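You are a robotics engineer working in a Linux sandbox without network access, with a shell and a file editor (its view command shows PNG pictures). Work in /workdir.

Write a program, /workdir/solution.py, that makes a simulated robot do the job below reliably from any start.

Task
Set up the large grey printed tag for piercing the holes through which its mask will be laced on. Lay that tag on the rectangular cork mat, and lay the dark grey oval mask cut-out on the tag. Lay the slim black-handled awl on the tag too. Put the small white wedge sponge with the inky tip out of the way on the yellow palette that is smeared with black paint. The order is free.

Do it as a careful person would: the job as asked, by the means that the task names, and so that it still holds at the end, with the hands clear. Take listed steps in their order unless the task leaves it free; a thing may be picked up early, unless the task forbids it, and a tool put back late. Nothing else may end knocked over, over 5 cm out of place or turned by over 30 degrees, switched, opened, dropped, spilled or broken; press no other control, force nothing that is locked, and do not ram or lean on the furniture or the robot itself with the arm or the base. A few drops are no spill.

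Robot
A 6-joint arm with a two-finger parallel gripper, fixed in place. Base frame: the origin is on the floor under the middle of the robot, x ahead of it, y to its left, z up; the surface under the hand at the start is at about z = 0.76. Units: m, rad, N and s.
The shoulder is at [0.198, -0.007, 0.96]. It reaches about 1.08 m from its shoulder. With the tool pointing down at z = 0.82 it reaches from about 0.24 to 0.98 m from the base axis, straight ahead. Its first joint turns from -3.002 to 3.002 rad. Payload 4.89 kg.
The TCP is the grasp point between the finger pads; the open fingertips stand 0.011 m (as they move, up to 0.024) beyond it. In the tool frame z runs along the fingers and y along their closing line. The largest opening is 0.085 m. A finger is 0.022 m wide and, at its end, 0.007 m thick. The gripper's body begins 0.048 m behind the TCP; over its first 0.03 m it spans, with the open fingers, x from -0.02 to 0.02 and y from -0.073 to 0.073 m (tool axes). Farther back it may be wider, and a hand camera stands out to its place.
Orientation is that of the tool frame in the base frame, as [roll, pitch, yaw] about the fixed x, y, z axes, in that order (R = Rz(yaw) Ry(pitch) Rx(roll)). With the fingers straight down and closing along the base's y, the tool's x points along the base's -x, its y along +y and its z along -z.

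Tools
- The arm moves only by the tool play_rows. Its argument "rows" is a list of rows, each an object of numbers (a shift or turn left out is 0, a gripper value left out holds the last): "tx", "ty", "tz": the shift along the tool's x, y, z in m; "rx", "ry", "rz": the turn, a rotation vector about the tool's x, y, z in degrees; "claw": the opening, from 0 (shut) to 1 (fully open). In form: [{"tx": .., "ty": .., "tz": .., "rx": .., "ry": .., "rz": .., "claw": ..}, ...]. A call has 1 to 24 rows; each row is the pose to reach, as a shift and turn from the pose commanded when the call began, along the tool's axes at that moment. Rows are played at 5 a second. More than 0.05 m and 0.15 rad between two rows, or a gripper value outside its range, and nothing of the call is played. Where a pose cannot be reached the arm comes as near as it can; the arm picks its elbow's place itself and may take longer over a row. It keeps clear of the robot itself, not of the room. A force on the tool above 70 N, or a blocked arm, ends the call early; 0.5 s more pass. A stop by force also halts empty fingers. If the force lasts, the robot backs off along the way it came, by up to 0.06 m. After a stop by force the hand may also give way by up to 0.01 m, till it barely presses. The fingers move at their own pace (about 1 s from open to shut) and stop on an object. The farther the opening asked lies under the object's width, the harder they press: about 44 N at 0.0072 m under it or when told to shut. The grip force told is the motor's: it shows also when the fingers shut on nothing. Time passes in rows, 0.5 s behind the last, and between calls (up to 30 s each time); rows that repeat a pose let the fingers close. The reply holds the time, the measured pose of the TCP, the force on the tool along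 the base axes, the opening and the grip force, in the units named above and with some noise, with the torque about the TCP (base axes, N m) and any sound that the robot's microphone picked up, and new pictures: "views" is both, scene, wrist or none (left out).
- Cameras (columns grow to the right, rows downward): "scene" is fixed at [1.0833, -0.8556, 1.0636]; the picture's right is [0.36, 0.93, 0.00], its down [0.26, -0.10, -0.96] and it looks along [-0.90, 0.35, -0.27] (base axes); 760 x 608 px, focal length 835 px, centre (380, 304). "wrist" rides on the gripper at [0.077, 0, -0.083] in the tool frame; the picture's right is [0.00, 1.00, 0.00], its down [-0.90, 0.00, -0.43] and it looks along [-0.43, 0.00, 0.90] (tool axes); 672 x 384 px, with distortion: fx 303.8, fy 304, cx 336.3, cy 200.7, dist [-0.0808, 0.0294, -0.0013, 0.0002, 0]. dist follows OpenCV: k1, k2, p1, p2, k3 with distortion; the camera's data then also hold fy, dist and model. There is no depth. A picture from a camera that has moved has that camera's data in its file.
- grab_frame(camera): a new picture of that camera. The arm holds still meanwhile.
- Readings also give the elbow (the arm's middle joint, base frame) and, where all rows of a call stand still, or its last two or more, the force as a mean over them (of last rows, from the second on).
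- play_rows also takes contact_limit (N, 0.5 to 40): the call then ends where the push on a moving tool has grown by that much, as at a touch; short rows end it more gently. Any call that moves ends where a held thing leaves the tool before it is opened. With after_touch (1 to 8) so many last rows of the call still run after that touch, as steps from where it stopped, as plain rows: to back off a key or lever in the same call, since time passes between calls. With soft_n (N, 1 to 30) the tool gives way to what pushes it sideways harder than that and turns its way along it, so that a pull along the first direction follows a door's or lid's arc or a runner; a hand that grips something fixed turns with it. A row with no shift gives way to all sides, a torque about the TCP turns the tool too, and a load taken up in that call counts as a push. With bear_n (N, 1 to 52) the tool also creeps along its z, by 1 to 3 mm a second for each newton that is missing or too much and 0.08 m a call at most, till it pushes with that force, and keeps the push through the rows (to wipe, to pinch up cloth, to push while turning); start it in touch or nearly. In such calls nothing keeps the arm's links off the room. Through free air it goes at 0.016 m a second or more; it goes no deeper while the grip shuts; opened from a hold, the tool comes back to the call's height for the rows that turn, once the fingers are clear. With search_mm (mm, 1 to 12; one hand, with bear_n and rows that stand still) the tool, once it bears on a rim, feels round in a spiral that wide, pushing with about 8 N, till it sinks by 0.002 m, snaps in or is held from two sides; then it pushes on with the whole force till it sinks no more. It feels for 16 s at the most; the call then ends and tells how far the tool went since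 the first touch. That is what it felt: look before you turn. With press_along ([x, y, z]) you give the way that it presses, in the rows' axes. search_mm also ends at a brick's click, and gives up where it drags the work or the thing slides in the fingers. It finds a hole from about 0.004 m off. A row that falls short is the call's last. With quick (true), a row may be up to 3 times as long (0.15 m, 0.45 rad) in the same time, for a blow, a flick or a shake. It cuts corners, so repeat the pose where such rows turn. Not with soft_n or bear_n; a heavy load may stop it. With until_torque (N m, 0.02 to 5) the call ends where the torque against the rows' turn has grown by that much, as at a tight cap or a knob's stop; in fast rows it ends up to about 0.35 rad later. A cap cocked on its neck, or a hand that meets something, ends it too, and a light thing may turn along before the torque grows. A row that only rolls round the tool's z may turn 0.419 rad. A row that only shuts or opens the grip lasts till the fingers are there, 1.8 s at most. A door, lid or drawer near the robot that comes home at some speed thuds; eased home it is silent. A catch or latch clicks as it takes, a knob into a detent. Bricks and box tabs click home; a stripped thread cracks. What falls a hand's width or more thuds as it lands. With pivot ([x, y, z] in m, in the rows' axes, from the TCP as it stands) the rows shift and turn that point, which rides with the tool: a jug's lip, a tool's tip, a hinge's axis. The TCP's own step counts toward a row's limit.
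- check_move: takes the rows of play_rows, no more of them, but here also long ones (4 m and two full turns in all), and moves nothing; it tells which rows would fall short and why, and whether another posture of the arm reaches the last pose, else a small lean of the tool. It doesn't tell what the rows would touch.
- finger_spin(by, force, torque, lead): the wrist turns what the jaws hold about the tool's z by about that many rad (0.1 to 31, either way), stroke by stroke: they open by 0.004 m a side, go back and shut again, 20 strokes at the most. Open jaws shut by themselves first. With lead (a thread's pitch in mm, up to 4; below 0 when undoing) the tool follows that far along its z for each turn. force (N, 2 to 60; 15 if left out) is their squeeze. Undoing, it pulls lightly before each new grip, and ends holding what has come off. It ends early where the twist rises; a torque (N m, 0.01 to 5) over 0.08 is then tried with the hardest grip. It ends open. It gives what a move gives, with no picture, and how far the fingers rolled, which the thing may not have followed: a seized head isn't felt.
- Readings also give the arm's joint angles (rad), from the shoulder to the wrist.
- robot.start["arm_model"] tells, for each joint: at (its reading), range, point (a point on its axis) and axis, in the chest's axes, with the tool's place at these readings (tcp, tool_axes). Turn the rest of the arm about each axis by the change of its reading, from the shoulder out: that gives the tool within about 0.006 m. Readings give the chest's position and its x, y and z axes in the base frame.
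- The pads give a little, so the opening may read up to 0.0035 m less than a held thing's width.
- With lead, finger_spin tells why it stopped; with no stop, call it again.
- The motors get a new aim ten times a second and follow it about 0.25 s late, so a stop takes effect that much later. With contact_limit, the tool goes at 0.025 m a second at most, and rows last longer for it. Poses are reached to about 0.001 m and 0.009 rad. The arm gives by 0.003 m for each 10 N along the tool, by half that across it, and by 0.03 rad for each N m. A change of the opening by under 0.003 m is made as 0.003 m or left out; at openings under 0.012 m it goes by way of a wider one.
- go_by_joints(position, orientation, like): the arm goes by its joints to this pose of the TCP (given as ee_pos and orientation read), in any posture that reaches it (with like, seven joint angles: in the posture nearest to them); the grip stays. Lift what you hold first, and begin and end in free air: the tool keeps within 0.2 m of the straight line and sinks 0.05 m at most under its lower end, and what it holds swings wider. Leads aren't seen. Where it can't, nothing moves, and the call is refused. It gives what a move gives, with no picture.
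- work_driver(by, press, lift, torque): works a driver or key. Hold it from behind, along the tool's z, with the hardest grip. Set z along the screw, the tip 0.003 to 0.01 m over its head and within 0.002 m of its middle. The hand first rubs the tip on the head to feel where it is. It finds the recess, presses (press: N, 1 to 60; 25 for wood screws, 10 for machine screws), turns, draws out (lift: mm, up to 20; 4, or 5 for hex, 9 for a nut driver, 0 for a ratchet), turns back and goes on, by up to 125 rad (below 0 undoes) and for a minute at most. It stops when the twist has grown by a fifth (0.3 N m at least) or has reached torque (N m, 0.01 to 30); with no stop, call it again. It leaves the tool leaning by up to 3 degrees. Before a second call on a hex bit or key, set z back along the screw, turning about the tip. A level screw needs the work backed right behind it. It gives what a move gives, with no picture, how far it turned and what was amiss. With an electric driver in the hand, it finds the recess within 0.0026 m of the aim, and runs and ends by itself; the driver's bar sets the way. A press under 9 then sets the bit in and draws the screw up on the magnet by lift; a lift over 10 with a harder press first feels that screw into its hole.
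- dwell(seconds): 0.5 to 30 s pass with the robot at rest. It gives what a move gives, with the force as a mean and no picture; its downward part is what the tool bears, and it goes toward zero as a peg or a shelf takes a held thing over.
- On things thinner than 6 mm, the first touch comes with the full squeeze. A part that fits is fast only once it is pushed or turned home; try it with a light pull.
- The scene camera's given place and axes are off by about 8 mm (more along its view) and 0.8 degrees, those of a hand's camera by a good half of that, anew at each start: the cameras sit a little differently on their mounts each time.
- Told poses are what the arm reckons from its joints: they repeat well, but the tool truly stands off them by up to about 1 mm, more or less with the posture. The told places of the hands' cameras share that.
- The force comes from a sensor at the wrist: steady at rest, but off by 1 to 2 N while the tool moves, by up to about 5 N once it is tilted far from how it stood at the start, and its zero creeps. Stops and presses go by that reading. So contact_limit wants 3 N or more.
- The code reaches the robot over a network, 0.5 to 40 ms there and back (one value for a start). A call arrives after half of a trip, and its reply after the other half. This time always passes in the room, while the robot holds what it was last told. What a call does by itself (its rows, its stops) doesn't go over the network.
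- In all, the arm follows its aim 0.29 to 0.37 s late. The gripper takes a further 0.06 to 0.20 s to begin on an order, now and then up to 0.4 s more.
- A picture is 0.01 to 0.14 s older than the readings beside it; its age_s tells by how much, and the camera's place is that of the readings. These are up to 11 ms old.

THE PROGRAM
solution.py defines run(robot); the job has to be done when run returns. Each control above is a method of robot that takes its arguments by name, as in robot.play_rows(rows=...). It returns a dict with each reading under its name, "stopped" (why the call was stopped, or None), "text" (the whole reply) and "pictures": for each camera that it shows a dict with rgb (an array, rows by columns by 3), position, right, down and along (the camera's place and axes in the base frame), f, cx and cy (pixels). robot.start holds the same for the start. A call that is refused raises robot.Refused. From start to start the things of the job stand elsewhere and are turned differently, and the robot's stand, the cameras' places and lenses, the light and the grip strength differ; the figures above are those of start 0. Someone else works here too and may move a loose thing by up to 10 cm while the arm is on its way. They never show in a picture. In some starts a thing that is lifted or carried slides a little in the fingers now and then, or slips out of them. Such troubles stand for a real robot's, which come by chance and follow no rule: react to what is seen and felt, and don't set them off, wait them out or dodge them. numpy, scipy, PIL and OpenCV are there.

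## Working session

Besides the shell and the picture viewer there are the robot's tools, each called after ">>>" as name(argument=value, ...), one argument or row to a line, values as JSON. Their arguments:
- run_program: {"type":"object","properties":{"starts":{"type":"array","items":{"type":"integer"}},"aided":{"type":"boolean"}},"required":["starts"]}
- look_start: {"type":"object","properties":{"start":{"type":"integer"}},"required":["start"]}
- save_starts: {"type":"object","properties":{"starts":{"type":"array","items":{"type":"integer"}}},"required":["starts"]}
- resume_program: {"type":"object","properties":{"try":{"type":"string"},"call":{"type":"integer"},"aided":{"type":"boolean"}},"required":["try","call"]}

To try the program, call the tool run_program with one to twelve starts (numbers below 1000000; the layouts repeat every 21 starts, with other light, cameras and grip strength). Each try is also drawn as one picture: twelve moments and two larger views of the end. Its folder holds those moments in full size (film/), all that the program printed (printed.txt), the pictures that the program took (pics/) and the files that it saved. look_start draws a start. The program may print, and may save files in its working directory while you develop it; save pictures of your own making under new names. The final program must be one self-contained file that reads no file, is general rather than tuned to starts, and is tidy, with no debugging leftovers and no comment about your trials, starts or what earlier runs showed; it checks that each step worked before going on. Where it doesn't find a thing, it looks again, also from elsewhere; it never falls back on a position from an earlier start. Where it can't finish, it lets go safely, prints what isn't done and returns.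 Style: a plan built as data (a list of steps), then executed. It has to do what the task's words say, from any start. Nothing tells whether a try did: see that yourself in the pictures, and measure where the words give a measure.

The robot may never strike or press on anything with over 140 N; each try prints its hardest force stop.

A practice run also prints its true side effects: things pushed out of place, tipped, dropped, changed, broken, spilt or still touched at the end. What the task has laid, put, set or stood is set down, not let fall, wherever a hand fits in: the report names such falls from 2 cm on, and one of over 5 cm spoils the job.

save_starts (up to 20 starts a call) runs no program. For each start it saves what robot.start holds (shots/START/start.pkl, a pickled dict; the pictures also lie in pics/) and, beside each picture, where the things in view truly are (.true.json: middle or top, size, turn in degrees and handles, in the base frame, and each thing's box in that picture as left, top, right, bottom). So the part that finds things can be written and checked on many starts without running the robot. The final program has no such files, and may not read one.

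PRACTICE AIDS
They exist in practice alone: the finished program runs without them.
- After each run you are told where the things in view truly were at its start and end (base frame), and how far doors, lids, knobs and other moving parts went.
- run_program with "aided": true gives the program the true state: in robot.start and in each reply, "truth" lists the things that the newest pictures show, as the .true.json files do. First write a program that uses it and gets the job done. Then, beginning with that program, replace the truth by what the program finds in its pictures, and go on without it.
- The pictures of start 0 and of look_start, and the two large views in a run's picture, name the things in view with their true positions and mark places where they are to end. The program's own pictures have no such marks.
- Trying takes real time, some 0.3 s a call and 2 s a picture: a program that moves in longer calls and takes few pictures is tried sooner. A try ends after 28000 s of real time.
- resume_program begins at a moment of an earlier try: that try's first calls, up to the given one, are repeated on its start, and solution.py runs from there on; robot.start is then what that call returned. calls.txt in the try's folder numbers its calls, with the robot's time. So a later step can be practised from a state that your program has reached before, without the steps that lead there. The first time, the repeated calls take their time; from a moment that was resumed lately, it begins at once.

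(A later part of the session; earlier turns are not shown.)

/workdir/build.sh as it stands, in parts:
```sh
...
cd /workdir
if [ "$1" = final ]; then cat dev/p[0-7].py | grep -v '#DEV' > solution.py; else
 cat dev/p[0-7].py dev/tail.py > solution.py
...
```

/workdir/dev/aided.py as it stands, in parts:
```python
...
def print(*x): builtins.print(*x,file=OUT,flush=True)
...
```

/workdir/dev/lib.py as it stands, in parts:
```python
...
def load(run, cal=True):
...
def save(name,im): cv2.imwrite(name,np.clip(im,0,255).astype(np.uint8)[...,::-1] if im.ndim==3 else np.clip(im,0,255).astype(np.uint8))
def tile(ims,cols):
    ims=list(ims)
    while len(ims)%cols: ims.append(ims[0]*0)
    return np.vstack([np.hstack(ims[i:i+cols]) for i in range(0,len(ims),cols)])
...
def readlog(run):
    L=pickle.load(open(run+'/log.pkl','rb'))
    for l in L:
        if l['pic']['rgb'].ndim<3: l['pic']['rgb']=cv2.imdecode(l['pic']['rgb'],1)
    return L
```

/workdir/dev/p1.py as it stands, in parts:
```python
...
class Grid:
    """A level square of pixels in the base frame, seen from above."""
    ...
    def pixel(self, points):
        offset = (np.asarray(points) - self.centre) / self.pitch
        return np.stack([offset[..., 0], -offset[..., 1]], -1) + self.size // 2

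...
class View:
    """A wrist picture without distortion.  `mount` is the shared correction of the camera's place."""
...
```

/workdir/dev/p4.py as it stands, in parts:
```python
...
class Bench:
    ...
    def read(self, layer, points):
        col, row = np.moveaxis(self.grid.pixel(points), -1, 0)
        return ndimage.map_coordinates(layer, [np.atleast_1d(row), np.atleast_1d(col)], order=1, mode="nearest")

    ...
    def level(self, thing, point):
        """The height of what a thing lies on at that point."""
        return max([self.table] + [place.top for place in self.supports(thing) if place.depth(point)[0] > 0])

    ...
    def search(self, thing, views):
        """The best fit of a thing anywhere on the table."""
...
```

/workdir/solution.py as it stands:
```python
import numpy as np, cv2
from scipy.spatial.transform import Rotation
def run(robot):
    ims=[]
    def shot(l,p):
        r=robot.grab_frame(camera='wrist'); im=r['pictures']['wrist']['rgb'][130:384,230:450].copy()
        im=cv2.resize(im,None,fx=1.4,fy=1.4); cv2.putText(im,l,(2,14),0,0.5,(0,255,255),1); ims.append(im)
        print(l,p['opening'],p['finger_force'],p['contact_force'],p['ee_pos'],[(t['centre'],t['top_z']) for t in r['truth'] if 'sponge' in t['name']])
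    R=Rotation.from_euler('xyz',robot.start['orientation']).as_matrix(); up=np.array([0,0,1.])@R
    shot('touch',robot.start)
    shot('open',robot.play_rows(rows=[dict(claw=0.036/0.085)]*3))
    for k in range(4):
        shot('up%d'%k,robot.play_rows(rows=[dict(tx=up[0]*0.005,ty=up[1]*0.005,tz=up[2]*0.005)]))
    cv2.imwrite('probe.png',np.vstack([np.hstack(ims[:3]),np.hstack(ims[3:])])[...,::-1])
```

>>> resume_program(
  try="038_start168",
  call=141,
  aided=true,
)

```text
start 168: the program ran to its end; ended at 404 s after 11 calls; force stops 0; side effects: wedge sponge is still touched; picture: runs/040_start168/film.png
truly, at the start (base frame, m): printed tag middle [0.42, -0.517, 0.761], turned -137.0 degrees; cork piercing mat top [0.665, -0.615, 0.768], turned -135.0 degrees; mask cut-out middle [0.424, -0.665, 0.804], turned -135.0 degrees; awl middle [0.159, -0.488, 0.767], turned 4.0 degrees; wedge sponge middle [0.23, -0.588, 0.767]; paint palette middle [0.3, -0.761, 0.765], turned -135.0 degrees; painted sheet middle [0.537, -0.284, 0.76], its own corners [[0.517, -0.165, 0.76], [0.418, -0.264, 0.76], [0.558, -0.404, 0.761], [0.657, -0.305, 0.76]], 100% lying open; leaf stencil middle [0.52, -0.366, 0.761], its own corners [[0.53, -0.233, 0.761], [0.413, -0.285, 0.761], [0.509, -0.499, 0.76], [0.626, -0.447, 0.761]], 100% lying open; small glue bottle middle [0.639, -0.368, 0.768], turned -66.0 degrees; shallow paint pot middle [0.645, -0.405, 0.768], turned -135.0 degrees; gel plate middle [0.735, -0.212, 0.766], turned -135.0 degrees; lid middle [0.648, -0.454, 0.818], turned 15.0 degrees; brick stencil middle [0.598, -0.444, 0.76], its own corners [[0.597, -0.37, 0.76], [0.546, -0.391, 0.76], [0.598, -0.519, 0.76], [0.649, -0.498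, 0.76]], 100% lying open; medium jar middle [0.648, -0.454, 0.79], turned 15.0 degrees; rubber stamp middle [0.778, -0.071, 0.799], turned -45.0 degrees; glue stick middle [0.849, -0.141, 0.803], turned -135.0 degrees
truly, at the end (base frame, m): printed tag middle [0.669, -0.623, 0.769], turned -49.0 degrees; cork piercing mat top [0.667, -0.615, 0.768], turned -135.0 degrees; mask cut-out middle [0.683, -0.626, 0.77], turned -49.0 degrees; awl middle [0.656, -0.594, 0.776], turned 42.0 degrees; wedge sponge middle [0.306, -0.746, 0.785]; paint palette middle [0.3, -0.761, 0.765], turned -135.0 degrees; plastic card middle [0.292, -0.788, 0.767], turned -135.0 degrees; long eyelash yarn middle [0.338, -0.733, 0.761]; coffee mug middle [0.223, -0.712, 0.81], turned -127.0 degrees; plastic spatula middle [0.239, -0.765, 0.764], turned -135.0 degrees; rinse jar middle [0.245, -0.859, 0.813], turned -135.0 degrees; short eyelash yarn middle [0.327, -0.628, 0.761]; plastic cup middle [0.183, -0.821, 0.797], turned -135.0 degrees; thread spool middle [0.422, -0.662, 0.782], turned -135.0 degrees; computer mouse middle [0.106, -0.76, 0.773], turned -135.0 degrees; black lacing cord middle [0.456, -0.873, 0.761]
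touch 0.015 1.1 [0.9, -1.4, 1.6] [0.3017, -0.7512, 0.798] [([0.292, -0.751, 0.774], 0.787)]
open 0.036 0.1 [0.8, -1.3, 0.8] [0.3017, -0.7512, 0.7979] [([0.296, -0.748, 0.775], 0.787)]
up0 0.036 0.1 [0.5, -0.9, 0.1] [0.3017, -0.7511, 0.8032] [([0.297, -0.748, 0.777], 0.79)]
up1 0.036 0.2 [0.4, -1.4, -0.1] [0.3017, -0.7509, 0.8082] [([0.298, -0.748, 0.779], 0.793)]
up2 0.036 0.0 [0.4, -0.7, -0.5] [0.3018, -0.7512, 0.8132] [([0.302, -0.748, 0.782], 0.796)]
up3 0.036 0.1 [0.2, -1.5, -0.3] [0.3017, -0.7511, 0.8182] [([0.306, -0.746, 0.785], 0.801)]
```

View /workdir/runs/040_start168/probe.png

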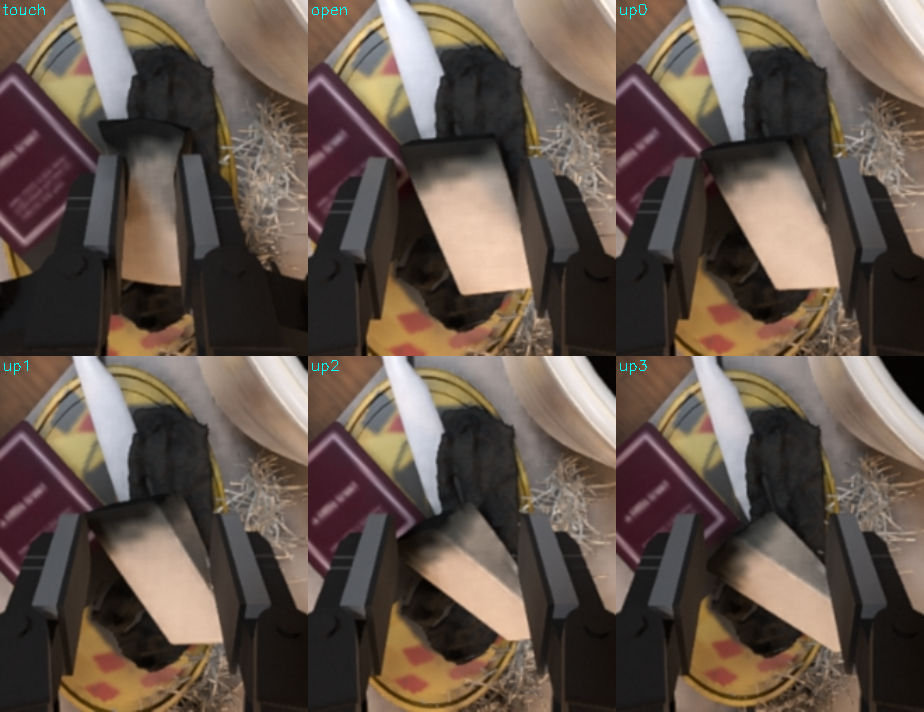

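```bash
cd /workdir; python3 - <<'E'
s=open('solution.py').read()
a=s.index("    shot('open'"); b=s.index("    cv2.imwrite")
s=s[:a]+'''    for o in (0.036,0.044,0.052):
        shot('open%.3f'%o,robot.play_rows(rows=[dict(claw=o/0.085)]*3))
    for k in range(2):
        shot('up%d'%k,robot.play_rows(rows=[dict(tx=up[0]*d,ty=up[1]*d,tz=up[2]*d) for d in (0.005,0.01,0.015)]))
'''+s[b:]
open('solution.py','w').write(s)
E
```

```text
(no output)
```

>>> resume_program(
  try="038_start168",
  call=141,
  aided=true,
)

```text
start 168: the program ran to its end; ended at 406 s after 11 calls; force stops 0; side effects: none; picture: runs/041_start168/film.png
truly, at the start (base frame, m): printed tag middle [0.42, -0.517, 0.761], turned -137.0 degrees; cork piercing mat top [0.665, -0.615, 0.768], turned -135.0 degrees; mask cut-out middle [0.424, -0.665, 0.804], turned -135.0 degrees; awl middle [0.159, -0.488, 0.767], turned 4.0 degrees; wedge sponge middle [0.23, -0.588, 0.767]; paint palette middle [0.3, -0.761, 0.765], turned -135.0 degrees; painted sheet middle [0.537, -0.284, 0.76], its own corners [[0.517, -0.165, 0.76], [0.418, -0.264, 0.76], [0.558, -0.404, 0.761], [0.657, -0.305, 0.76]], 100% lying open; leaf stencil middle [0.52, -0.366, 0.761], its own corners [[0.53, -0.233, 0.761], [0.413, -0.285, 0.761], [0.509, -0.499, 0.76], [0.626, -0.447, 0.761]], 100% lying open; small glue bottle middle [0.639, -0.368, 0.768], turned -66.0 degrees; shallow paint pot middle [0.645, -0.405, 0.768], turned -135.0 degrees; gel plate middle [0.735, -0.212, 0.766], turned -135.0 degrees; lid middle [0.648, -0.454, 0.818], turned 15.0 degrees; brick stencil middle [0.598, -0.444, 0.76], its own corners [[0.597, -0.37, 0.76], [0.546, -0.391, 0.76], [0.598, -0.519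, 0.76], [0.649, -0.498, 0.76]], 100% lying open; medium jar middle [0.648, -0.454, 0.79], turned 15.0 degrees; rubber stamp middle [0.778, -0.071, 0.799], turned -45.0 degrees; glue stick middle [0.849, -0.141, 0.803], turned -135.0 degrees
truly, at the end (base frame, m): printed tag middle [0.669, -0.623, 0.769], turned -49.0 degrees; cork piercing mat top [0.667, -0.615, 0.768], turned -135.0 degrees; mask cut-out middle [0.683, -0.626, 0.77], turned -49.0 degrees; awl middle [0.656, -0.594, 0.776], turned 42.0 degrees; wedge sponge middle [0.299, -0.721, 0.773]; paint palette middle [0.3, -0.761, 0.765], turned -135.0 degrees; plastic card middle [0.292, -0.788, 0.767], turned -135.0 degrees; long eyelash yarn middle [0.338, -0.733, 0.761]; coffee mug middle [0.223, -0.712, 0.81], turned -127.0 degrees; plastic spatula middle [0.238, -0.765, 0.764], turned -135.0 degrees; rinse jar middle [0.245, -0.859, 0.813], turned -135.0 degrees; short eyelash yarn middle [0.327, -0.628, 0.761]; plastic cup middle [0.183, -0.821, 0.797], turned -135.0 degrees; thread spool middle [0.422, -0.662, 0.782], turned -135.0 degrees; black lacing cord middle [0.456, -0.873, 0.761]; punch pin middle [0.514, -0.698, 0.787], slid to -0.0 (shut 0.0, open 0.006)
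truly, parts that move: punch pin slides from 0 (shut) to 6 (open) mm: -0 at the start, -0 to -0 on the way, -0 at the end
touch 0.015 1.1 [0.9, -1.4, 1.6] [0.3017, -0.7512, 0.798] [([0.292, -0.751, 0.774], 0.787)]
open0.036 0.036 0.1 [1.0, -1.3, 0.8] [0.3017, -0.7512, 0.7979] [([0.296, -0.748, 0.775], 0.787)]
open0.044 0.0439 0.1 [1.1, -1.3, 0.6] [0.3017, -0.7512, 0.7979] [([0.299, -0.745, 0.776], 0.787)]
open0.052 0.052 0.0 [1.0, -1.4, 0.9] [0.3017, -0.7512, 0.7979] [([0.299, -0.74, 0.776], 0.788)]
up0 0.052 0.2 [0.8, -0.7, 0.4] [0.3019, -0.7512, 0.8127] [([0.299, -0.721, 0.773], 0.788)]
up1 0.052 0.0 [0.7, -1.0, -0.4] [0.3016, -0.7511, 0.8281] [([0.299, -0.721, 0.773], 0.788)]
```

View /workdir/runs/041_start168/probe.png

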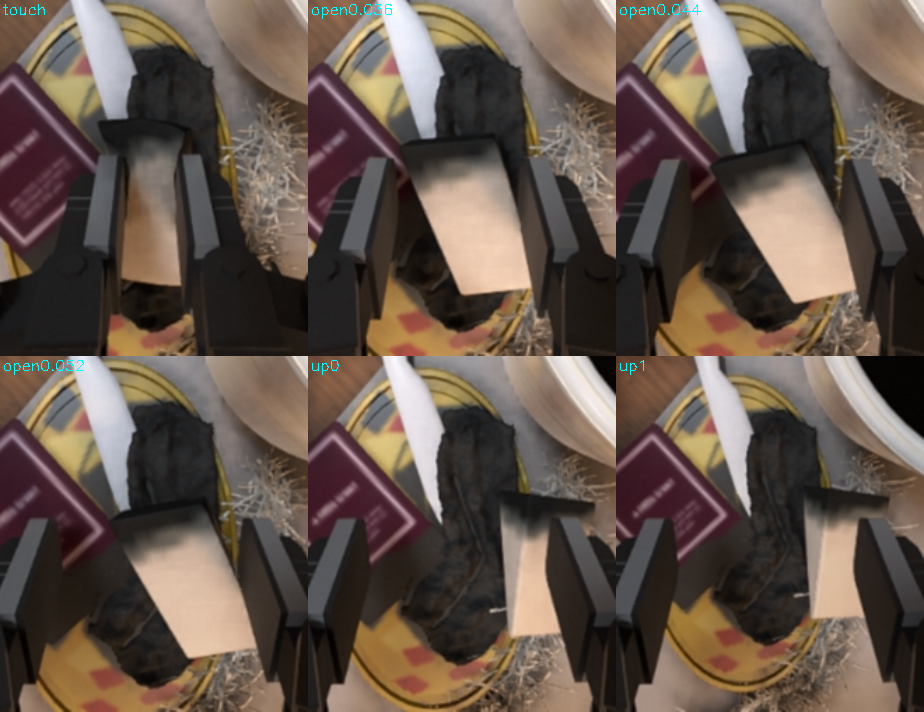

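```bash
cd /workdir; cat > /tmp/a.py <<'E'
exec(open('/workdir/dev/lib.py').read())
ims=[]
for r,i in (('038_start168',38),('038_start168',41),('038_start169',38)):
    L=readlog('/workdir/runs/'+r); l=L[i]; v=View(l['pic'],L[-1]['mount'],0.085 if i==38 else 0.0)
    g=Grid(np.array([0.30,-0.761,0.767]),0.07,0.0003); im=v.level(g)[0]; im=(255*(np.clip(im,0,255)/255)**0.55).astype(np.uint8).copy()
    for x in range(-6,7,2):
        for y in range(-4,5,2): cv2.circle(im,tuple(np.rint(g.pixel(g.centre+[x/100,y/100,0])).astype(int).tolist()),2,(0,255,0) if x or y else (255,0,0),-1)
    ims.append(im)
s=cv2.imread('/workdir/shots/0/pics/000_scene.png')[...,::-1][330:440,110:260]; s=cv2.resize(s,(ims[0].shape[1],ims[0].shape[0]*110//150),interpolation=cv2.INTER_CUBIC); z=ims[0]*0; z[:len(s)]=255*(s/255)**0.6; ims.append(z)
save('/tmp/b.png',tile(ims,2))
print([t for t in l['truth'] if t['name'] in('paint palette','plastic card','plastic spatula')])
E
python3 /tmp/a.py; python3 - <<'E'
import glob,re,numpy as np,pickle
for f in sorted(glob.glob('/workdir/runs/03[1578]*/out.txt')):
    T=open(f).read()
    m=re.search(r'over sponge (\S+) (\S+)\n.*\n +pic (\d+)\n.*\ntouch dz (\S+) (.*)\n +\[moved call \d+\] wedge sponge \[(.*?)\] -> \[(.*?)\]',T)
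    if not m: continue
    L=pickle.load(open(f[:-7]+'log.pkl','rb')); l=L[int(m[3])]; P=[t for t in l['truth'] if t['name']=='paint palette' and 'centre' in t][0]['centre']
    a,b=(np.array(x.split(),float) for x in m.groups()[5:]); x=l['rot'][:,0]
    print(f[14:17],f[23:26],'at',np.round(1000*(a-P)[:2]).astype(int),'yaw %.0f'%np.degrees(np.arctan2(x[1],x[0])),'shift',np.round(1000*(b-a)[:2]).astype(int),m[5],end=' | ')
E
```

```text
[{'name': 'paint palette', 'centre': [0.3, -0.761, 0.765], 'size': [0.106, 0.103, 0.009], 'yaw': -135.0, 'tilt': 0, 'foot_top_z': [0.76, 0.769]}, {'name': 'plastic spatula', 'centre': [0.238, -0.765, 0.764], 'size': [0.107, 0.069, 0.012], 'yaw': -135.0, 'tilt': 4, 'foot_top_z': [0.756, 0.772]}, {'name': 'plastic card', 'centre': [0.292, -0.788, 0.767], 'size': [0.064, 0.045, 0.001], 'yaw': -135.0, 'tilt': 0, 'foot_top_z': [0.766, 0.767]}]
031 138 at [ 3 10] yaw -179 shift [ 1 -1] [-0.6, -0.1, -0.3] | 031 139 at [-4  9] yaw -178 shift [3 9] [-1.3, -0.3, -0.1] | 031 140 at [-7 10] yaw -180 shift [1 0] [1.9, 0.4, 0.6] | 031 141 at [4 7] yaw 22 shift [0 7] [-0.1, 0.7, 1.7] | 031 142 at [1 9] yaw 180 shift [1 1] [-0.4, -1.2, 1.3] | 031 143 at [-6 10] yaw 0 shift [ 0 -1] [-0.6, -0.9, -0.3] | 031 144 at [ 1 10] yaw 1 shift [ 1 -2] [-0.7, 1.7, 0.1] | 031 145 at [-5 10] yaw 180 shift [1 0] [-0.3, 1.7, 0.9] | 035 146 at [-7  9] yaw 180 shift [1 0] [-0.3, 1.4, -0.4] | 035 147 at [0 9] yaw 180 shift [ 0 -1] [2.1, 2.0, 0.8] | 035 148 at [ 2 10] yaw 1 shift [ 0 -1] [-0.4, -0.1, 0.8] | 035 149 at [2 9] yaw 180 shift [0 0] [-0.5, -0.4, 0.9] | 035 150 at [ 4 10] yaw 1 shift [0 0] [0.3, 0.4, 1.8] | 035 151 at [ 1 10] yaw 1 shift [0 0] [-0.4, -0.9, 0.4] | 037 158 at [ 2 10] yaw 2 shift [ 1 -1] [-0.3, 0.0, 1.1] | 037 159 at [ 2 10] yaw -178 shift [1 0] [1.0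, 0.2, 0.3] | 037 160 at [-4 11] yaw -180 shift [1 0] [-1.7, 0.6, 2.3] | 037 161 at [ 2 11] yaw 1 shift [ 1 -2] [0.4, 0.4, 0.7] | 037 162 at [-7  7] yaw 20 shift [1 0] [-0.4, 1.4, 0.4] | 037 163 at [2 9] yaw -178 shift [3 1] [-0.2, 0.3, 1.5] | 037 164 at [ 7 10] yaw -0 shift [0 0] [0.2, 0.6, 0.9] | 037 165 at [-6 10] yaw 180 shift [ 0 -1] [-0.3, -0.3, 1.3] | 038 166 at [ 0 10] yaw 180 shift [2 0] [1.3, 0.7, 0.7] | 038 167 at [ 2 10] yaw 180 shift [ 0 -1] [-0.8, -0.8, 1.6] | 038 168 at [-9  8] yaw 179 shift [31 16] [0.9, -1.4, 1.6] | 038 169 at [2 9] yaw 180 shift [ 1 -1] [1.0, -0.3, 0.2] | 038 170 at [ 2 10] yaw -178 shift [0 0] [0.0, -0.4, 0.9] | 038 179 at [-8 10] yaw 0 shift [ 4 12] [1.4, 0.6, 2.0] | 038 183 at [10  6] yaw 20 shift [-1  2] [-2.4, 0.4, 1.4] | 038 185 at [ 2 10] yaw -178 shift [1 0] [-1.5, -0.4, 1.0] | 
```

View /tmp/b.png

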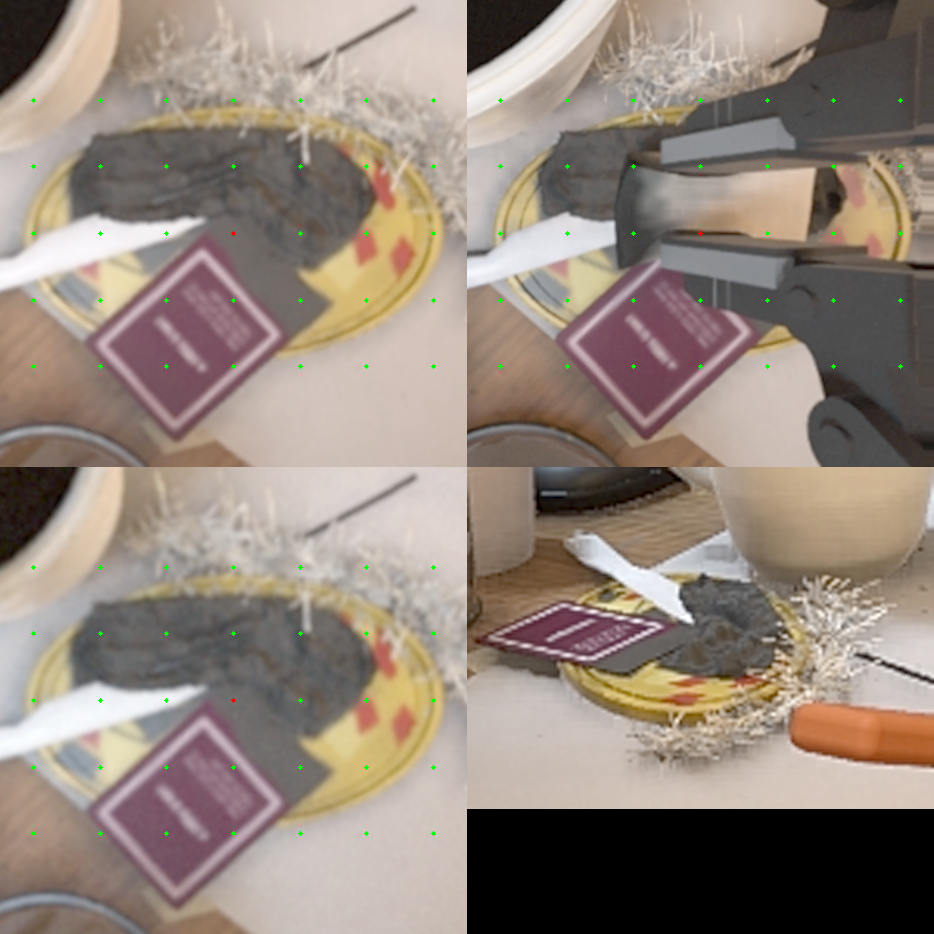

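```bash
cd /workdir; cat > solution.py <<'E'
import numpy as np, cv2
from scipy.spatial.transform import Rotation
def run(robot):
    R=Rotation.from_euler('xyz',robot.start['orientation']).as_matrix(); last=[robot.start]
    def go(d,step,claw=None,**k):
        d=np.array(d,float); n=int(np.linalg.norm(d)/step)+1; v=d@R
        last[0]=robot.play_rows(rows=[dict(tx=v[0]*i/n,ty=v[1]*i/n,tz=v[2]*i/n) for i in range(1,n+1)],**k)
    def claw(o,n=3): last[0]=robot.play_rows(rows=[dict(claw=o/0.085)]*n)
    def see():
        T={t['name']:np.array(t['centre']) for t in robot.grab_frame(camera='wrist')['truth'] if 'centre' in t}
        return T['wedge sponge']-T['paint palette']*[1,1,0]
    z0=robot.start['ee_pos'][2]; out=[]
    for dy in (10,4,-2):
      for dx in (-9,-2,5,12,19,26):
        s=see(); go([dx/1000-s[0],dy/1000-s[1],0],0.01)
        go([0,0,-0.016],0.015); go([0,0,-0.009],0.002,contact_limit=3.5); a=see(); z=last[0]['ee_pos'][2]
        claw(0.036,15); b=see()
        out.append('%d,%d z%.0f %s'%(dx,dy,1000*(a[2]-0.76),np.round(1000*(b-a)).astype(int)))
        claw(0.014); go([0,0,z0-z],0.01)
      print(' | '.join(out),last[0]['finger_force']); out=[]
E
```

```text
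(no output)
```

>>> resume_program(
  try="038_start168",
  call=138,
  aided=true,
)

```text
start 168: the program ran to its end; ended at 598 s after 162 calls; force stops 0; side effects: wedge sponge is still touched; picture: runs/042_start168/film.png
truly, at the start (base frame, m): printed tag middle [0.42, -0.517, 0.761], turned -137.0 degrees; cork piercing mat top [0.665, -0.615, 0.768], turned -135.0 degrees; mask cut-out middle [0.424, -0.665, 0.804], turned -135.0 degrees; awl middle [0.159, -0.488, 0.767], turned 4.0 degrees; wedge sponge middle [0.23, -0.588, 0.767]; paint palette middle [0.3, -0.761, 0.765], turned -135.0 degrees; painted sheet middle [0.537, -0.284, 0.76], its own corners [[0.517, -0.165, 0.76], [0.418, -0.264, 0.76], [0.558, -0.404, 0.761], [0.657, -0.305, 0.76]], 100% lying open; leaf stencil middle [0.52, -0.366, 0.761], its own corners [[0.53, -0.233, 0.761], [0.413, -0.285, 0.761], [0.509, -0.499, 0.76], [0.626, -0.447, 0.761]], 100% lying open; small glue bottle middle [0.639, -0.368, 0.768], turned -66.0 degrees; shallow paint pot middle [0.645, -0.405, 0.768], turned -135.0 degrees; gel plate middle [0.735, -0.212, 0.766], turned -135.0 degrees; lid middle [0.648, -0.454, 0.818], turned 15.0 degrees; brick stencil middle [0.598, -0.444, 0.76], its own corners [[0.597, -0.37, 0.76], [0.546, -0.391, 0.76], [0.598, -0.519, 0.76], [0.649, -0.498, 0.76]], 100% lying open; medium jar middle [0.648, -0.454, 0.79], turned 15.0 degrees; rubber stamp middle [0.778, -0.071, 0.799], turned -45.0 degrees; glue stick middle [0.849, -0.141, 0.803], turned -135.0 degrees
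truly, at the end (base frame, m): printed tag middle [0.669, -0.623, 0.769], turned -49.0 degrees; cork piercing mat top [0.667, -0.615, 0.768], turned -135.0 degrees; mask cut-out middle [0.683, -0.626, 0.77], turned -49.0 degrees; awl middle [0.656, -0.594, 0.776], turned 42.0 degrees; wedge sponge middle [0.325, -0.763, 0.806]; paint palette middle [0.3, -0.761, 0.765], turned -135.0 degrees; long eyelash yarn middle [0.338, -0.733, 0.761]; plastic card middle [0.292, -0.783, 0.767], turned -135.0 degrees; cord offcut middle [0.339, -0.701, 0.761]; coffee mug middle [0.223, -0.712, 0.81], turned -127.0 degrees; plastic spatula middle [0.237, -0.764, 0.764], turned -132.0 degrees; rinse jar middle [0.245, -0.859, 0.813], turned -135.0 degrees; thread spool middle [0.422, -0.662, 0.782], turned -135.0 degrees; short eyelash yarn middle [0.327, -0.628, 0.761]; plastic cup middle [0.183, -0.821, 0.797], turned -135.0 degrees; black lacing cord middle [0.456, -0.873, 0.761]
truly, parts that move: rubber roller turns from 0 (shut) to 360 (open) degrees: -0 at the start, -0 to -0 on the way, -0 at the end; punch pin slides from 0 (shut) to 6 (open) mm: -0 at the start, -0 to -0 on the way, -0 at the end; punch lever turns from 0 (shut) to 24 (open) degrees: -0 at the start, -0 to -0 on the way, -0 at the end
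-9,10 z15 [7 2 1] | -2,10 z14 [1 0 1] | 5,10 z14 [1 0 1] | 12,10 z15 [0 0 1] | 19,10 z15 [1 1 1] | 26,10 z15 [0 0 1] 1.7
-9,4 z15 [-1 -1  0] | -2,4 z14 [0 1 1] | 5,4 z14 [ 1 -9  6] | 12,4 z20 [ 0 -2  1] | 19,4 z23 [ 0 -6 -2] | 26,4 z22 [ 0 -1  0] 1.1
-9,-2 z22 [ 0 -2 -2] | -2,-2 z20 [ 0 -2  0] | 5,-2 z21 [ 0 -1 -1] | 12,-2 z20 [0 0 1] | 19,-2 z21 [ 0 -1  0] | 26,-2 z21 [ 0 -6  0] 0.6
```

```bash
cd /workdir; sed -i 's/for dy in (10,4,-2):/for dy in (12,15,12,9,18):/; s/for dx in (-9,-2,5,12,19,26):/for dx in (9,13,17,21,25,29):/' solution.py; sed -n 139,143p runs/038_start179/calls.txt
```

```text
139 411.4 s play_rows
140 417.4 s play_rows
141 419.4 s play_rows
142 419.4 s grab_frame
143 420.5 s play_rows
```

>>> resume_program(
  try="038_start168",
  call=138,
  aided=true,
)

```text
start 168: the program ran to its end; ended at 721 s after 270 calls; force stops 0; side effects: none; picture: runs/043_start168/film.png
truly, at the start (base frame, m): printed tag middle [0.42, -0.517, 0.761], turned -137.0 degrees; cork piercing mat top [0.665, -0.615, 0.768], turned -135.0 degrees; mask cut-out middle [0.424, -0.665, 0.804], turned -135.0 degrees; awl middle [0.159, -0.488, 0.767], turned 4.0 degrees; wedge sponge middle [0.23, -0.588, 0.767]; paint palette middle [0.3, -0.761, 0.765], turned -135.0 degrees; painted sheet middle [0.537, -0.284, 0.76], its own corners [[0.517, -0.165, 0.76], [0.418, -0.264, 0.76], [0.558, -0.404, 0.761], [0.657, -0.305, 0.76]], 100% lying open; leaf stencil middle [0.52, -0.366, 0.761], its own corners [[0.53, -0.233, 0.761], [0.413, -0.285, 0.761], [0.509, -0.499, 0.76], [0.626, -0.447, 0.761]], 100% lying open; small glue bottle middle [0.639, -0.368, 0.768], turned -66.0 degrees; shallow paint pot middle [0.645, -0.405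, 0.768], turned -135.0 degrees; gel plate middle [0.735, -0.212, 0.766], turned -135.0 degrees; lid middle [0.648, -0.454, 0.818], turned 15.0 degrees; brick stencil middle [0.598, -0.444, 0.76], its own corners [[0.597, -0.37, 0.76], [0.546, -0.391, 0.76], [0.598, -0.519, 0.76], [0.649, -0.498, 0.76]], 100% lying open; medium jar middle [0.648, -0.454, 0.79], turned 15.0 degrees; rubber stamp middle [0.778, -0.071, 0.799], turned -45.0 degrees; glue stick middle [0.849, -0.141, 0.803], turned -135.0 degrees
truly, at the end (base frame, m): printed tag middle [0.669, -0.623, 0.769], turned -49.0 degrees; cork piercing mat top [0.667, -0.615, 0.768], turned -135.0 degrees; mask cut-out middle [0.683, -0.626, 0.77], turned -49.0 degrees; awl middle [0.656, -0.594, 0.776], turned 42.0 degrees; wedge sponge middle [0.307, -0.764, 0.774]; paint palette middle [0.298, -0.76, 0.765], turned -134.0 degrees; brick stencil middle [0.598, -0.444, 0.76], its own corners [[0.597, -0.37, 0.76], [0.546, -0.391, 0.76], [0.598, -0.519, 0.76], [0.649, -0.498, 0.76]], 100% lying open; leaf stencil middle [0.52, -0.366, 0.761], its own corners [[0.53, -0.233, 0.761], [0.413, -0.285, 0.761], [0.509, -0.499, 0.76], [0.626, -0.447, 0.761]], 100% lying open; lid middle [0.648, -0.454, 0.818], turned 15.0 degrees; medium jar middle [0.648, -0.454, 0.79], turned 15.0 degrees; shallow paint pot middle [0.645, -0.405, 0.768], turned -135.0 degrees; small glue bottle middle [0.639, -0.368, 0.768], turned -66.0 degrees; painted sheet middle [0.537, -0.284, 0.76], its own corners [[0.517, -0.165, 0.76], [0.418, -0.264, 0.76], [0.558, -0.404, 0.761], [0.657, -0.305, 0.76]], 100% lying open; thread spool middle [0.429, -0.669, 0.782], turned -132.0 degrees; cork piercing mat middle [0.667, -0.615, 0.764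], turned -135.0 degrees; punch pin middle [0.514, -0.698, 0.787], slid to -0.0 (shut 0.0, open 0.006)
truly, parts that move: punch pin slides from 0 (shut) to 6 (open) mm: -0 at the start, -0 to -0 on the way, -0 at the end; punch lever turns from 0 (shut) to 24 (open) degrees: -0 at the start, -0 to -0 on the way, -0 at the end
9,12 z15 [2 5 1] | 13,12 z15 [1 3 1] | 17,12 z15 [1 1 1] | 21,12 z16 [0 0 0] | 25,12 z16 [0 0 0] | 29,12 z15 [0 0 1] 0.6
9,15 z15 [0 0 1] | 13,15 z15 [ 2 -3  1] | 17,15 z16 [0 0 0] | 21,15 z16 [0 0 0] | 25,15 z15 [1 0 1] | 29,15 z15 [-1  1  1] 0.2
9,12 z15 [-1 -9  6] | 13,12 z18 [-1 -8  4] | 17,12 z16 [-1 -8 -1] | 21,12 z14 [0 0 0] | 25,12 z14 [0 0 0] | 29,12 z14 [0 0 0] 0.0
9,9 z14 [0 0 0] | 13,9 z14 [0 0 0] | 17,9 z14 [0 0 0] | 21,9 z14 [0 0 0] | 25,9 z14 [0 0 0] | 29,9 z14 [0 0 0] 0.1
9,18 z14 [0 0 0] | 13,18 z14 [0 0 0] | 17,18 z14 [0 0 0] | 21,18 z14 [0 0 0] | 25,18 z14 [0 0 0] | 29,18 z14 [0 0 0] 0.1
```

>>> resume_program(
  try="038_start179",
  call=141,
  aided=true,
)

```text
start 179: the program ran to its end; ended at 743 s after 270 calls; force stops 0; side effects: wedge sponge is still touched; picture: runs/044_start179/film.png
truly, at the start (base frame, m): printed tag middle [0.526, -0.552, 0.761], turned -137.0 degrees; cork piercing mat top [0.771, -0.651, 0.768], turned -135.0 degrees; mask cut-out middle [0.53, -0.7, 0.804], turned -135.0 degrees; awl middle [0.287, -0.574, 0.767], turned -116.0 degrees; wedge sponge middle [0.336, -0.624, 0.767]; paint palette middle [0.406, -0.796, 0.765], turned -135.0 degrees; ink roller middle [0.147, -0.682, 0.77], turned -135.0 degrees; rubber roller middle [0.179, -0.714, 0.777], turned to -0.0 degrees (shut 0.0, open 360.0); coffee mug middle [0.329, -0.747, 0.81],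 turned -127.0 degrees; short eyelash yarn middle [0.433, -0.664, 0.761]; computer mouse middle [0.212, -0.796, 0.773], turned -135.0 degrees; cord offcut middle [0.445, -0.736, 0.761]; plastic spatula middle [0.344, -0.801, 0.764], turned -135.0 degrees; thread spool middle [0.53, -0.7, 0.782], turned -135.0 degrees; long eyelash yarn middle [0.444, -0.768, 0.761]; plastic cup middle [0.289, -0.856, 0.797], turned -135.0 degrees
truly, at the end (base frame, m): printed tag middle [0.773, -0.66, 0.769], turned -49.0 degrees; cork piercing mat top [0.772, -0.651, 0.768], turned -135.0 degrees; mask cut-out middle [0.787, -0.668, 0.77], turned -78.0 degrees; awl middle [0.746, -0.644, 0.776], turned -138.0 degrees; wedge sponge middle [0.435, -0.778, 0.798]; paint palette middle [0.406, -0.796, 0.765], turned -135.0 degrees; long eyelash yarn middle [0.444, -0.768, 0.761]; cord offcut middle [0.445, -0.736, 0.761]; plastic card middle [0.398, -0.823, 0.767], turned -134.0 degrees; coffee mug middle [0.329, -0.747, 0.81], turned -127.0 degrees; thread spool middle [0.528, -0.698, 0.782], turned -135.0 degrees; plastic spatula middle [0.344, -0.8, 0.764], turned -134.0 degrees; short eyelash yarn middle [0.433, -0.664, 0.761]; rinse jar middle [0.351, -0.894, 0.813], turned -135.0 degrees; plastic cup middle [0.289, -0.856, 0.797], turned -135.0 degrees; black lacing cord middle [0.562, -0.909, 0.761]
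truly, parts that move: rubber roller turns from 0 (shut) to 360 (open) degrees: -0 at the start, -0 to -0 on the way, -0 at the end; punch lever turns from 0 (shut) to 24 (open) degrees: -0 at the start, -0 to -0 on the way, -0 at the end; punch pin slides from 0 (shut) to 6 (open) mm: -0 at the start, -0 to -0 on the way, -0 at the end
9,12 z15 [2 6 1] | 13,12 z15 [4 5 1] | 17,12 z15 [1 4 1] | 21,12 z15 [3 3 1] | 25,12 z16 [0 1 0] | 29,12 z16 [1 1 0] 2.3
9,15 z15 [0 0 1] | 13,15 z15 [1 0 1] | 17,15 z15 [0 0 1] | 21,15 z15 [0 0 1] | 25,15 z16 [0 1 0] | 29,15 z16 [1 1 0] 2.3
9,12 z15 [ 0 -1  0] | 13,12 z15 [0 1 1] | 17,12 z15 [0 0 1] | 21,12 z15 [0 1 1] | 25,12 z15 [0 1 1] | 29,12 z15 [0 0 1] 2.5
9,9 z15 [-1 -1  0] | 13,9 z15 [0 1 1] | 17,9 z15 [0 1 1] | 21,9 z15 [0 0 1] | 25,9 z15 [4 4 1] | 29,9 z15 [2 3 1] 2.3
9,18 z15 [0 3 1] | 13,18 z15 [0 4 1] | 17,18 z15 [1 4 1] | 21,18 z15 [0 1 1] | 25,18 z15 [4 4 1] | 29,18 z15 [1 1 1] 2.1
```

```bash
cd /workdir; sed -n 129,137p runs/038_start168/calls.txt | tr '\n' ';'; cat > solution.py <<'E'
import numpy as np, cv2
from scipy.spatial.transform import Rotation
def run(robot):
    R=Rotation.from_euler('xyz',robot.start['orientation']).as_matrix(); last=[robot.start]
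    def go(d,step,claw=None,**k):
        d=np.array(d,float); n=int(np.linalg.norm(d)/step)+1; v=d@R
        last[0]=robot.play_rows(rows=[dict(tx=v[0]*i/n,ty=v[1]*i/n,tz=v[2]*i/n) for i in range(1,n+1)],**k)
    def claw(o,n=3): last[0]=robot.play_rows(rows=[dict(claw=o/0.085)]*n)
    def see():
        T={t['name']:np.array(t['centre']) for t in robot.grab_frame(camera='wrist')['truth'] if 'centre' in t}
        return T['wedge sponge']
    print(robot.start['ee_pos'],robot.start['opening'],robot.start['finger_force'],see())
    out=[]
    for shut in (0.014,0.020,0.018,0.016,0.014,0.012):
      for k in range(6):
        go([0,0,-0.028],0.005); a=see(); f=last[0]['finger_force']; o=last[0]['opening']
        claw(0.044,8); b=see(); d=(b-a)
        out.append('%.0f/%.1f z%.0f [%.0f %.0f %.0f]'%(1000*o,f,1000*(a[2]-0.76),1000*d[:2]@R[:2,0],1000*d@R[:,1],1000*d[2]))
        claw(shut); go([0,0,0.028],0.01)
      print(shut,' | '.join(out)); out=[]
E
```

```text
129 375.8 s play_rows;130 375.8 s grab_frame;131 381.8 s play_rows;132 381.8 s grab_frame;133 382.9 s play_rows;134 384.9 s play_rows;135 386.8 s play_rows;136 388.0 s play_rows;137 394.2 s play_rows;
```

>>> resume_program(
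  try="038_start168",
  call=136,
  aided=true,
)

```text
start 168: the program ran to its end; ended at 677 s after 217 calls; force stops 0; side effects: none; picture: runs/045_start168/film.png
truly, at the start (base frame, m): printed tag middle [0.42, -0.517, 0.761], turned -137.0 degrees; cork piercing mat top [0.665, -0.615, 0.768], turned -135.0 degrees; mask cut-out middle [0.424, -0.665, 0.804], turned -135.0 degrees; awl middle [0.159, -0.488, 0.767], turned 4.0 degrees; wedge sponge middle [0.23, -0.588, 0.767]; paint palette middle [0.3, -0.761, 0.765], turned -135.0 degrees; painted sheet middle [0.537, -0.284, 0.76], its own corners [[0.517, -0.165, 0.76], [0.418, -0.264, 0.76], [0.558, -0.404, 0.761], [0.657, -0.305, 0.76]], 100% lying open; leaf stencil middle [0.52, -0.366, 0.761], its own corners [[0.53, -0.233, 0.761], [0.413, -0.285, 0.761], [0.509, -0.499, 0.76], [0.626, -0.447, 0.761]], 100% lying open; small glue bottle middle [0.639, -0.368, 0.768], turned -66.0 degrees; shallow paint pot middle [0.645, -0.405, 0.768], turned -135.0 degrees; gel plate middle [0.735, -0.212, 0.766], turned -135.0 degrees; lid middle [0.648, -0.454, 0.818], turned 15.0 degrees; brick stencil middle [0.598, -0.444, 0.76], its own corners [[0.597, -0.37, 0.76], [0.546, -0.391, 0.76], [0.598, -0.519, 0.76], [0.649, -0.498, 0.76]], 100% lying open; medium jar middle [0.648, -0.454, 0.79], turned 15.0 degrees; rubber stamp middle [0.778, -0.071, 0.799], turned -45.0 degrees; glue stick middle [0.849, -0.141, 0.803], turned -135.0 degrees
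truly, at the end (base frame, m): printed tag middle [0.669, -0.623, 0.769], turned -49.0 degrees; cork piercing mat top [0.667, -0.615, 0.768], turned -135.0 degrees; mask cut-out middle [0.683, -0.626, 0.77], turned -49.0 degrees; awl middle [0.656, -0.594, 0.776], turned 42.0 degrees; wedge sponge middle [0.251, -0.592, 0.767]; paint palette middle [0.3, -0.761, 0.765], turned -135.0 degrees; coffee mug middle [0.223, -0.712, 0.81], turned -127.0 degrees; short eyelash yarn middle [0.327, -0.628, 0.761]; cord offcut middle [0.339, -0.701, 0.761]; rubber roller middle [0.073, -0.679, 0.777], turned to -0.0 degrees (shut 0.0, open 360.0); plastic spatula middle [0.238, -0.765, 0.764], turned -135.0 degrees; long eyelash yarn middle [0.338, -0.733, 0.761]; ink roller middle [0.041, -0.647, 0.77], turned -135.0 degrees; computer mouse middle [0.106, -0.76, 0.773], turned -135.0 degrees; thread spool middle [0.422, -0.662, 0.782], turned -135.0 degrees; plastic card middle [0.292, -0.788, 0.767], turned -135.0 degrees
truly, parts that move: rubber roller turns from 0 (shut) to 360 (open) degrees: -0 at the start, -0 to -0 on the way, -0 at the end; punch pin slides from 0 (shut) to 6 (open) mm: -0 at the start, -0 to -0 on the way, -0 at the end; punch lever turns from 0 (shut) to 24 (open) degrees: -0 at the start, -0 to -0 on the way, -0 at the end
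[0.2209, -0.587, 0.817] 0.015 0.9 [ 0.23  -0.589  0.792]
0.014 15/1.2 z7 [-1 2 0] | 15/1.7 z7 [-1 9 1] | 15/1.8 z7 [-3 8 1] | 14/1.5 z7 [-5 8 1] | 14/2.1 z7 [0 0 0] | 14/1.9 z7 [-1 0 0]
0.02 14/2.0 z7 [0 0 0] | 19/1.9 z7 [0 1 0] | 20/0.6 z7 [0 0 0] | 18/1.3 z7 [0 0 0] | 20/0.8 z7 [0 0 0] | 20/0.8 z7 [0 0 0]
0.018 20/1.3 z7 [0 0 0] | 19/1.8 z7 [-1 0 0] | 18/1.7 z7 [-1 1 0] | 17/2.0 z7 [0 1 0] | 18/0.9 z7 [0 0 0] | 17/1.0 z7 [-1 0 0]
0.016 18/1.2 z7 [0 0 0] | 15/1.3 z7 [0 0 0] | 17/1.0 z7 [0 0 0] | 16/1.0 z7 [0 0 0] | 14/1.4 z7 [-1 0 0] | 16/0.9 z7 [0 0 0]
0.014 16/1.0 z7 [0 0 0] | 15/1.3 z7 [0 0 0] | 14/1.6 z7 [0 0 0] | 14/0.6 z6 [1 2 1] | 14/1.2 z7 [0 0 0] | 12/0.5 z8 [3 2 -1]
0.012 14/0.0 z7 [-3 3 0] | 12/0.2 z7 [-4 6 0] | 12/0.1 z7 [5 3 0] | 12/0.0 z7 [-0 -1 0] | 12/0.0 z7 [-1 -2 0] | 12/0.0 z7 [-0 -1 0]
```

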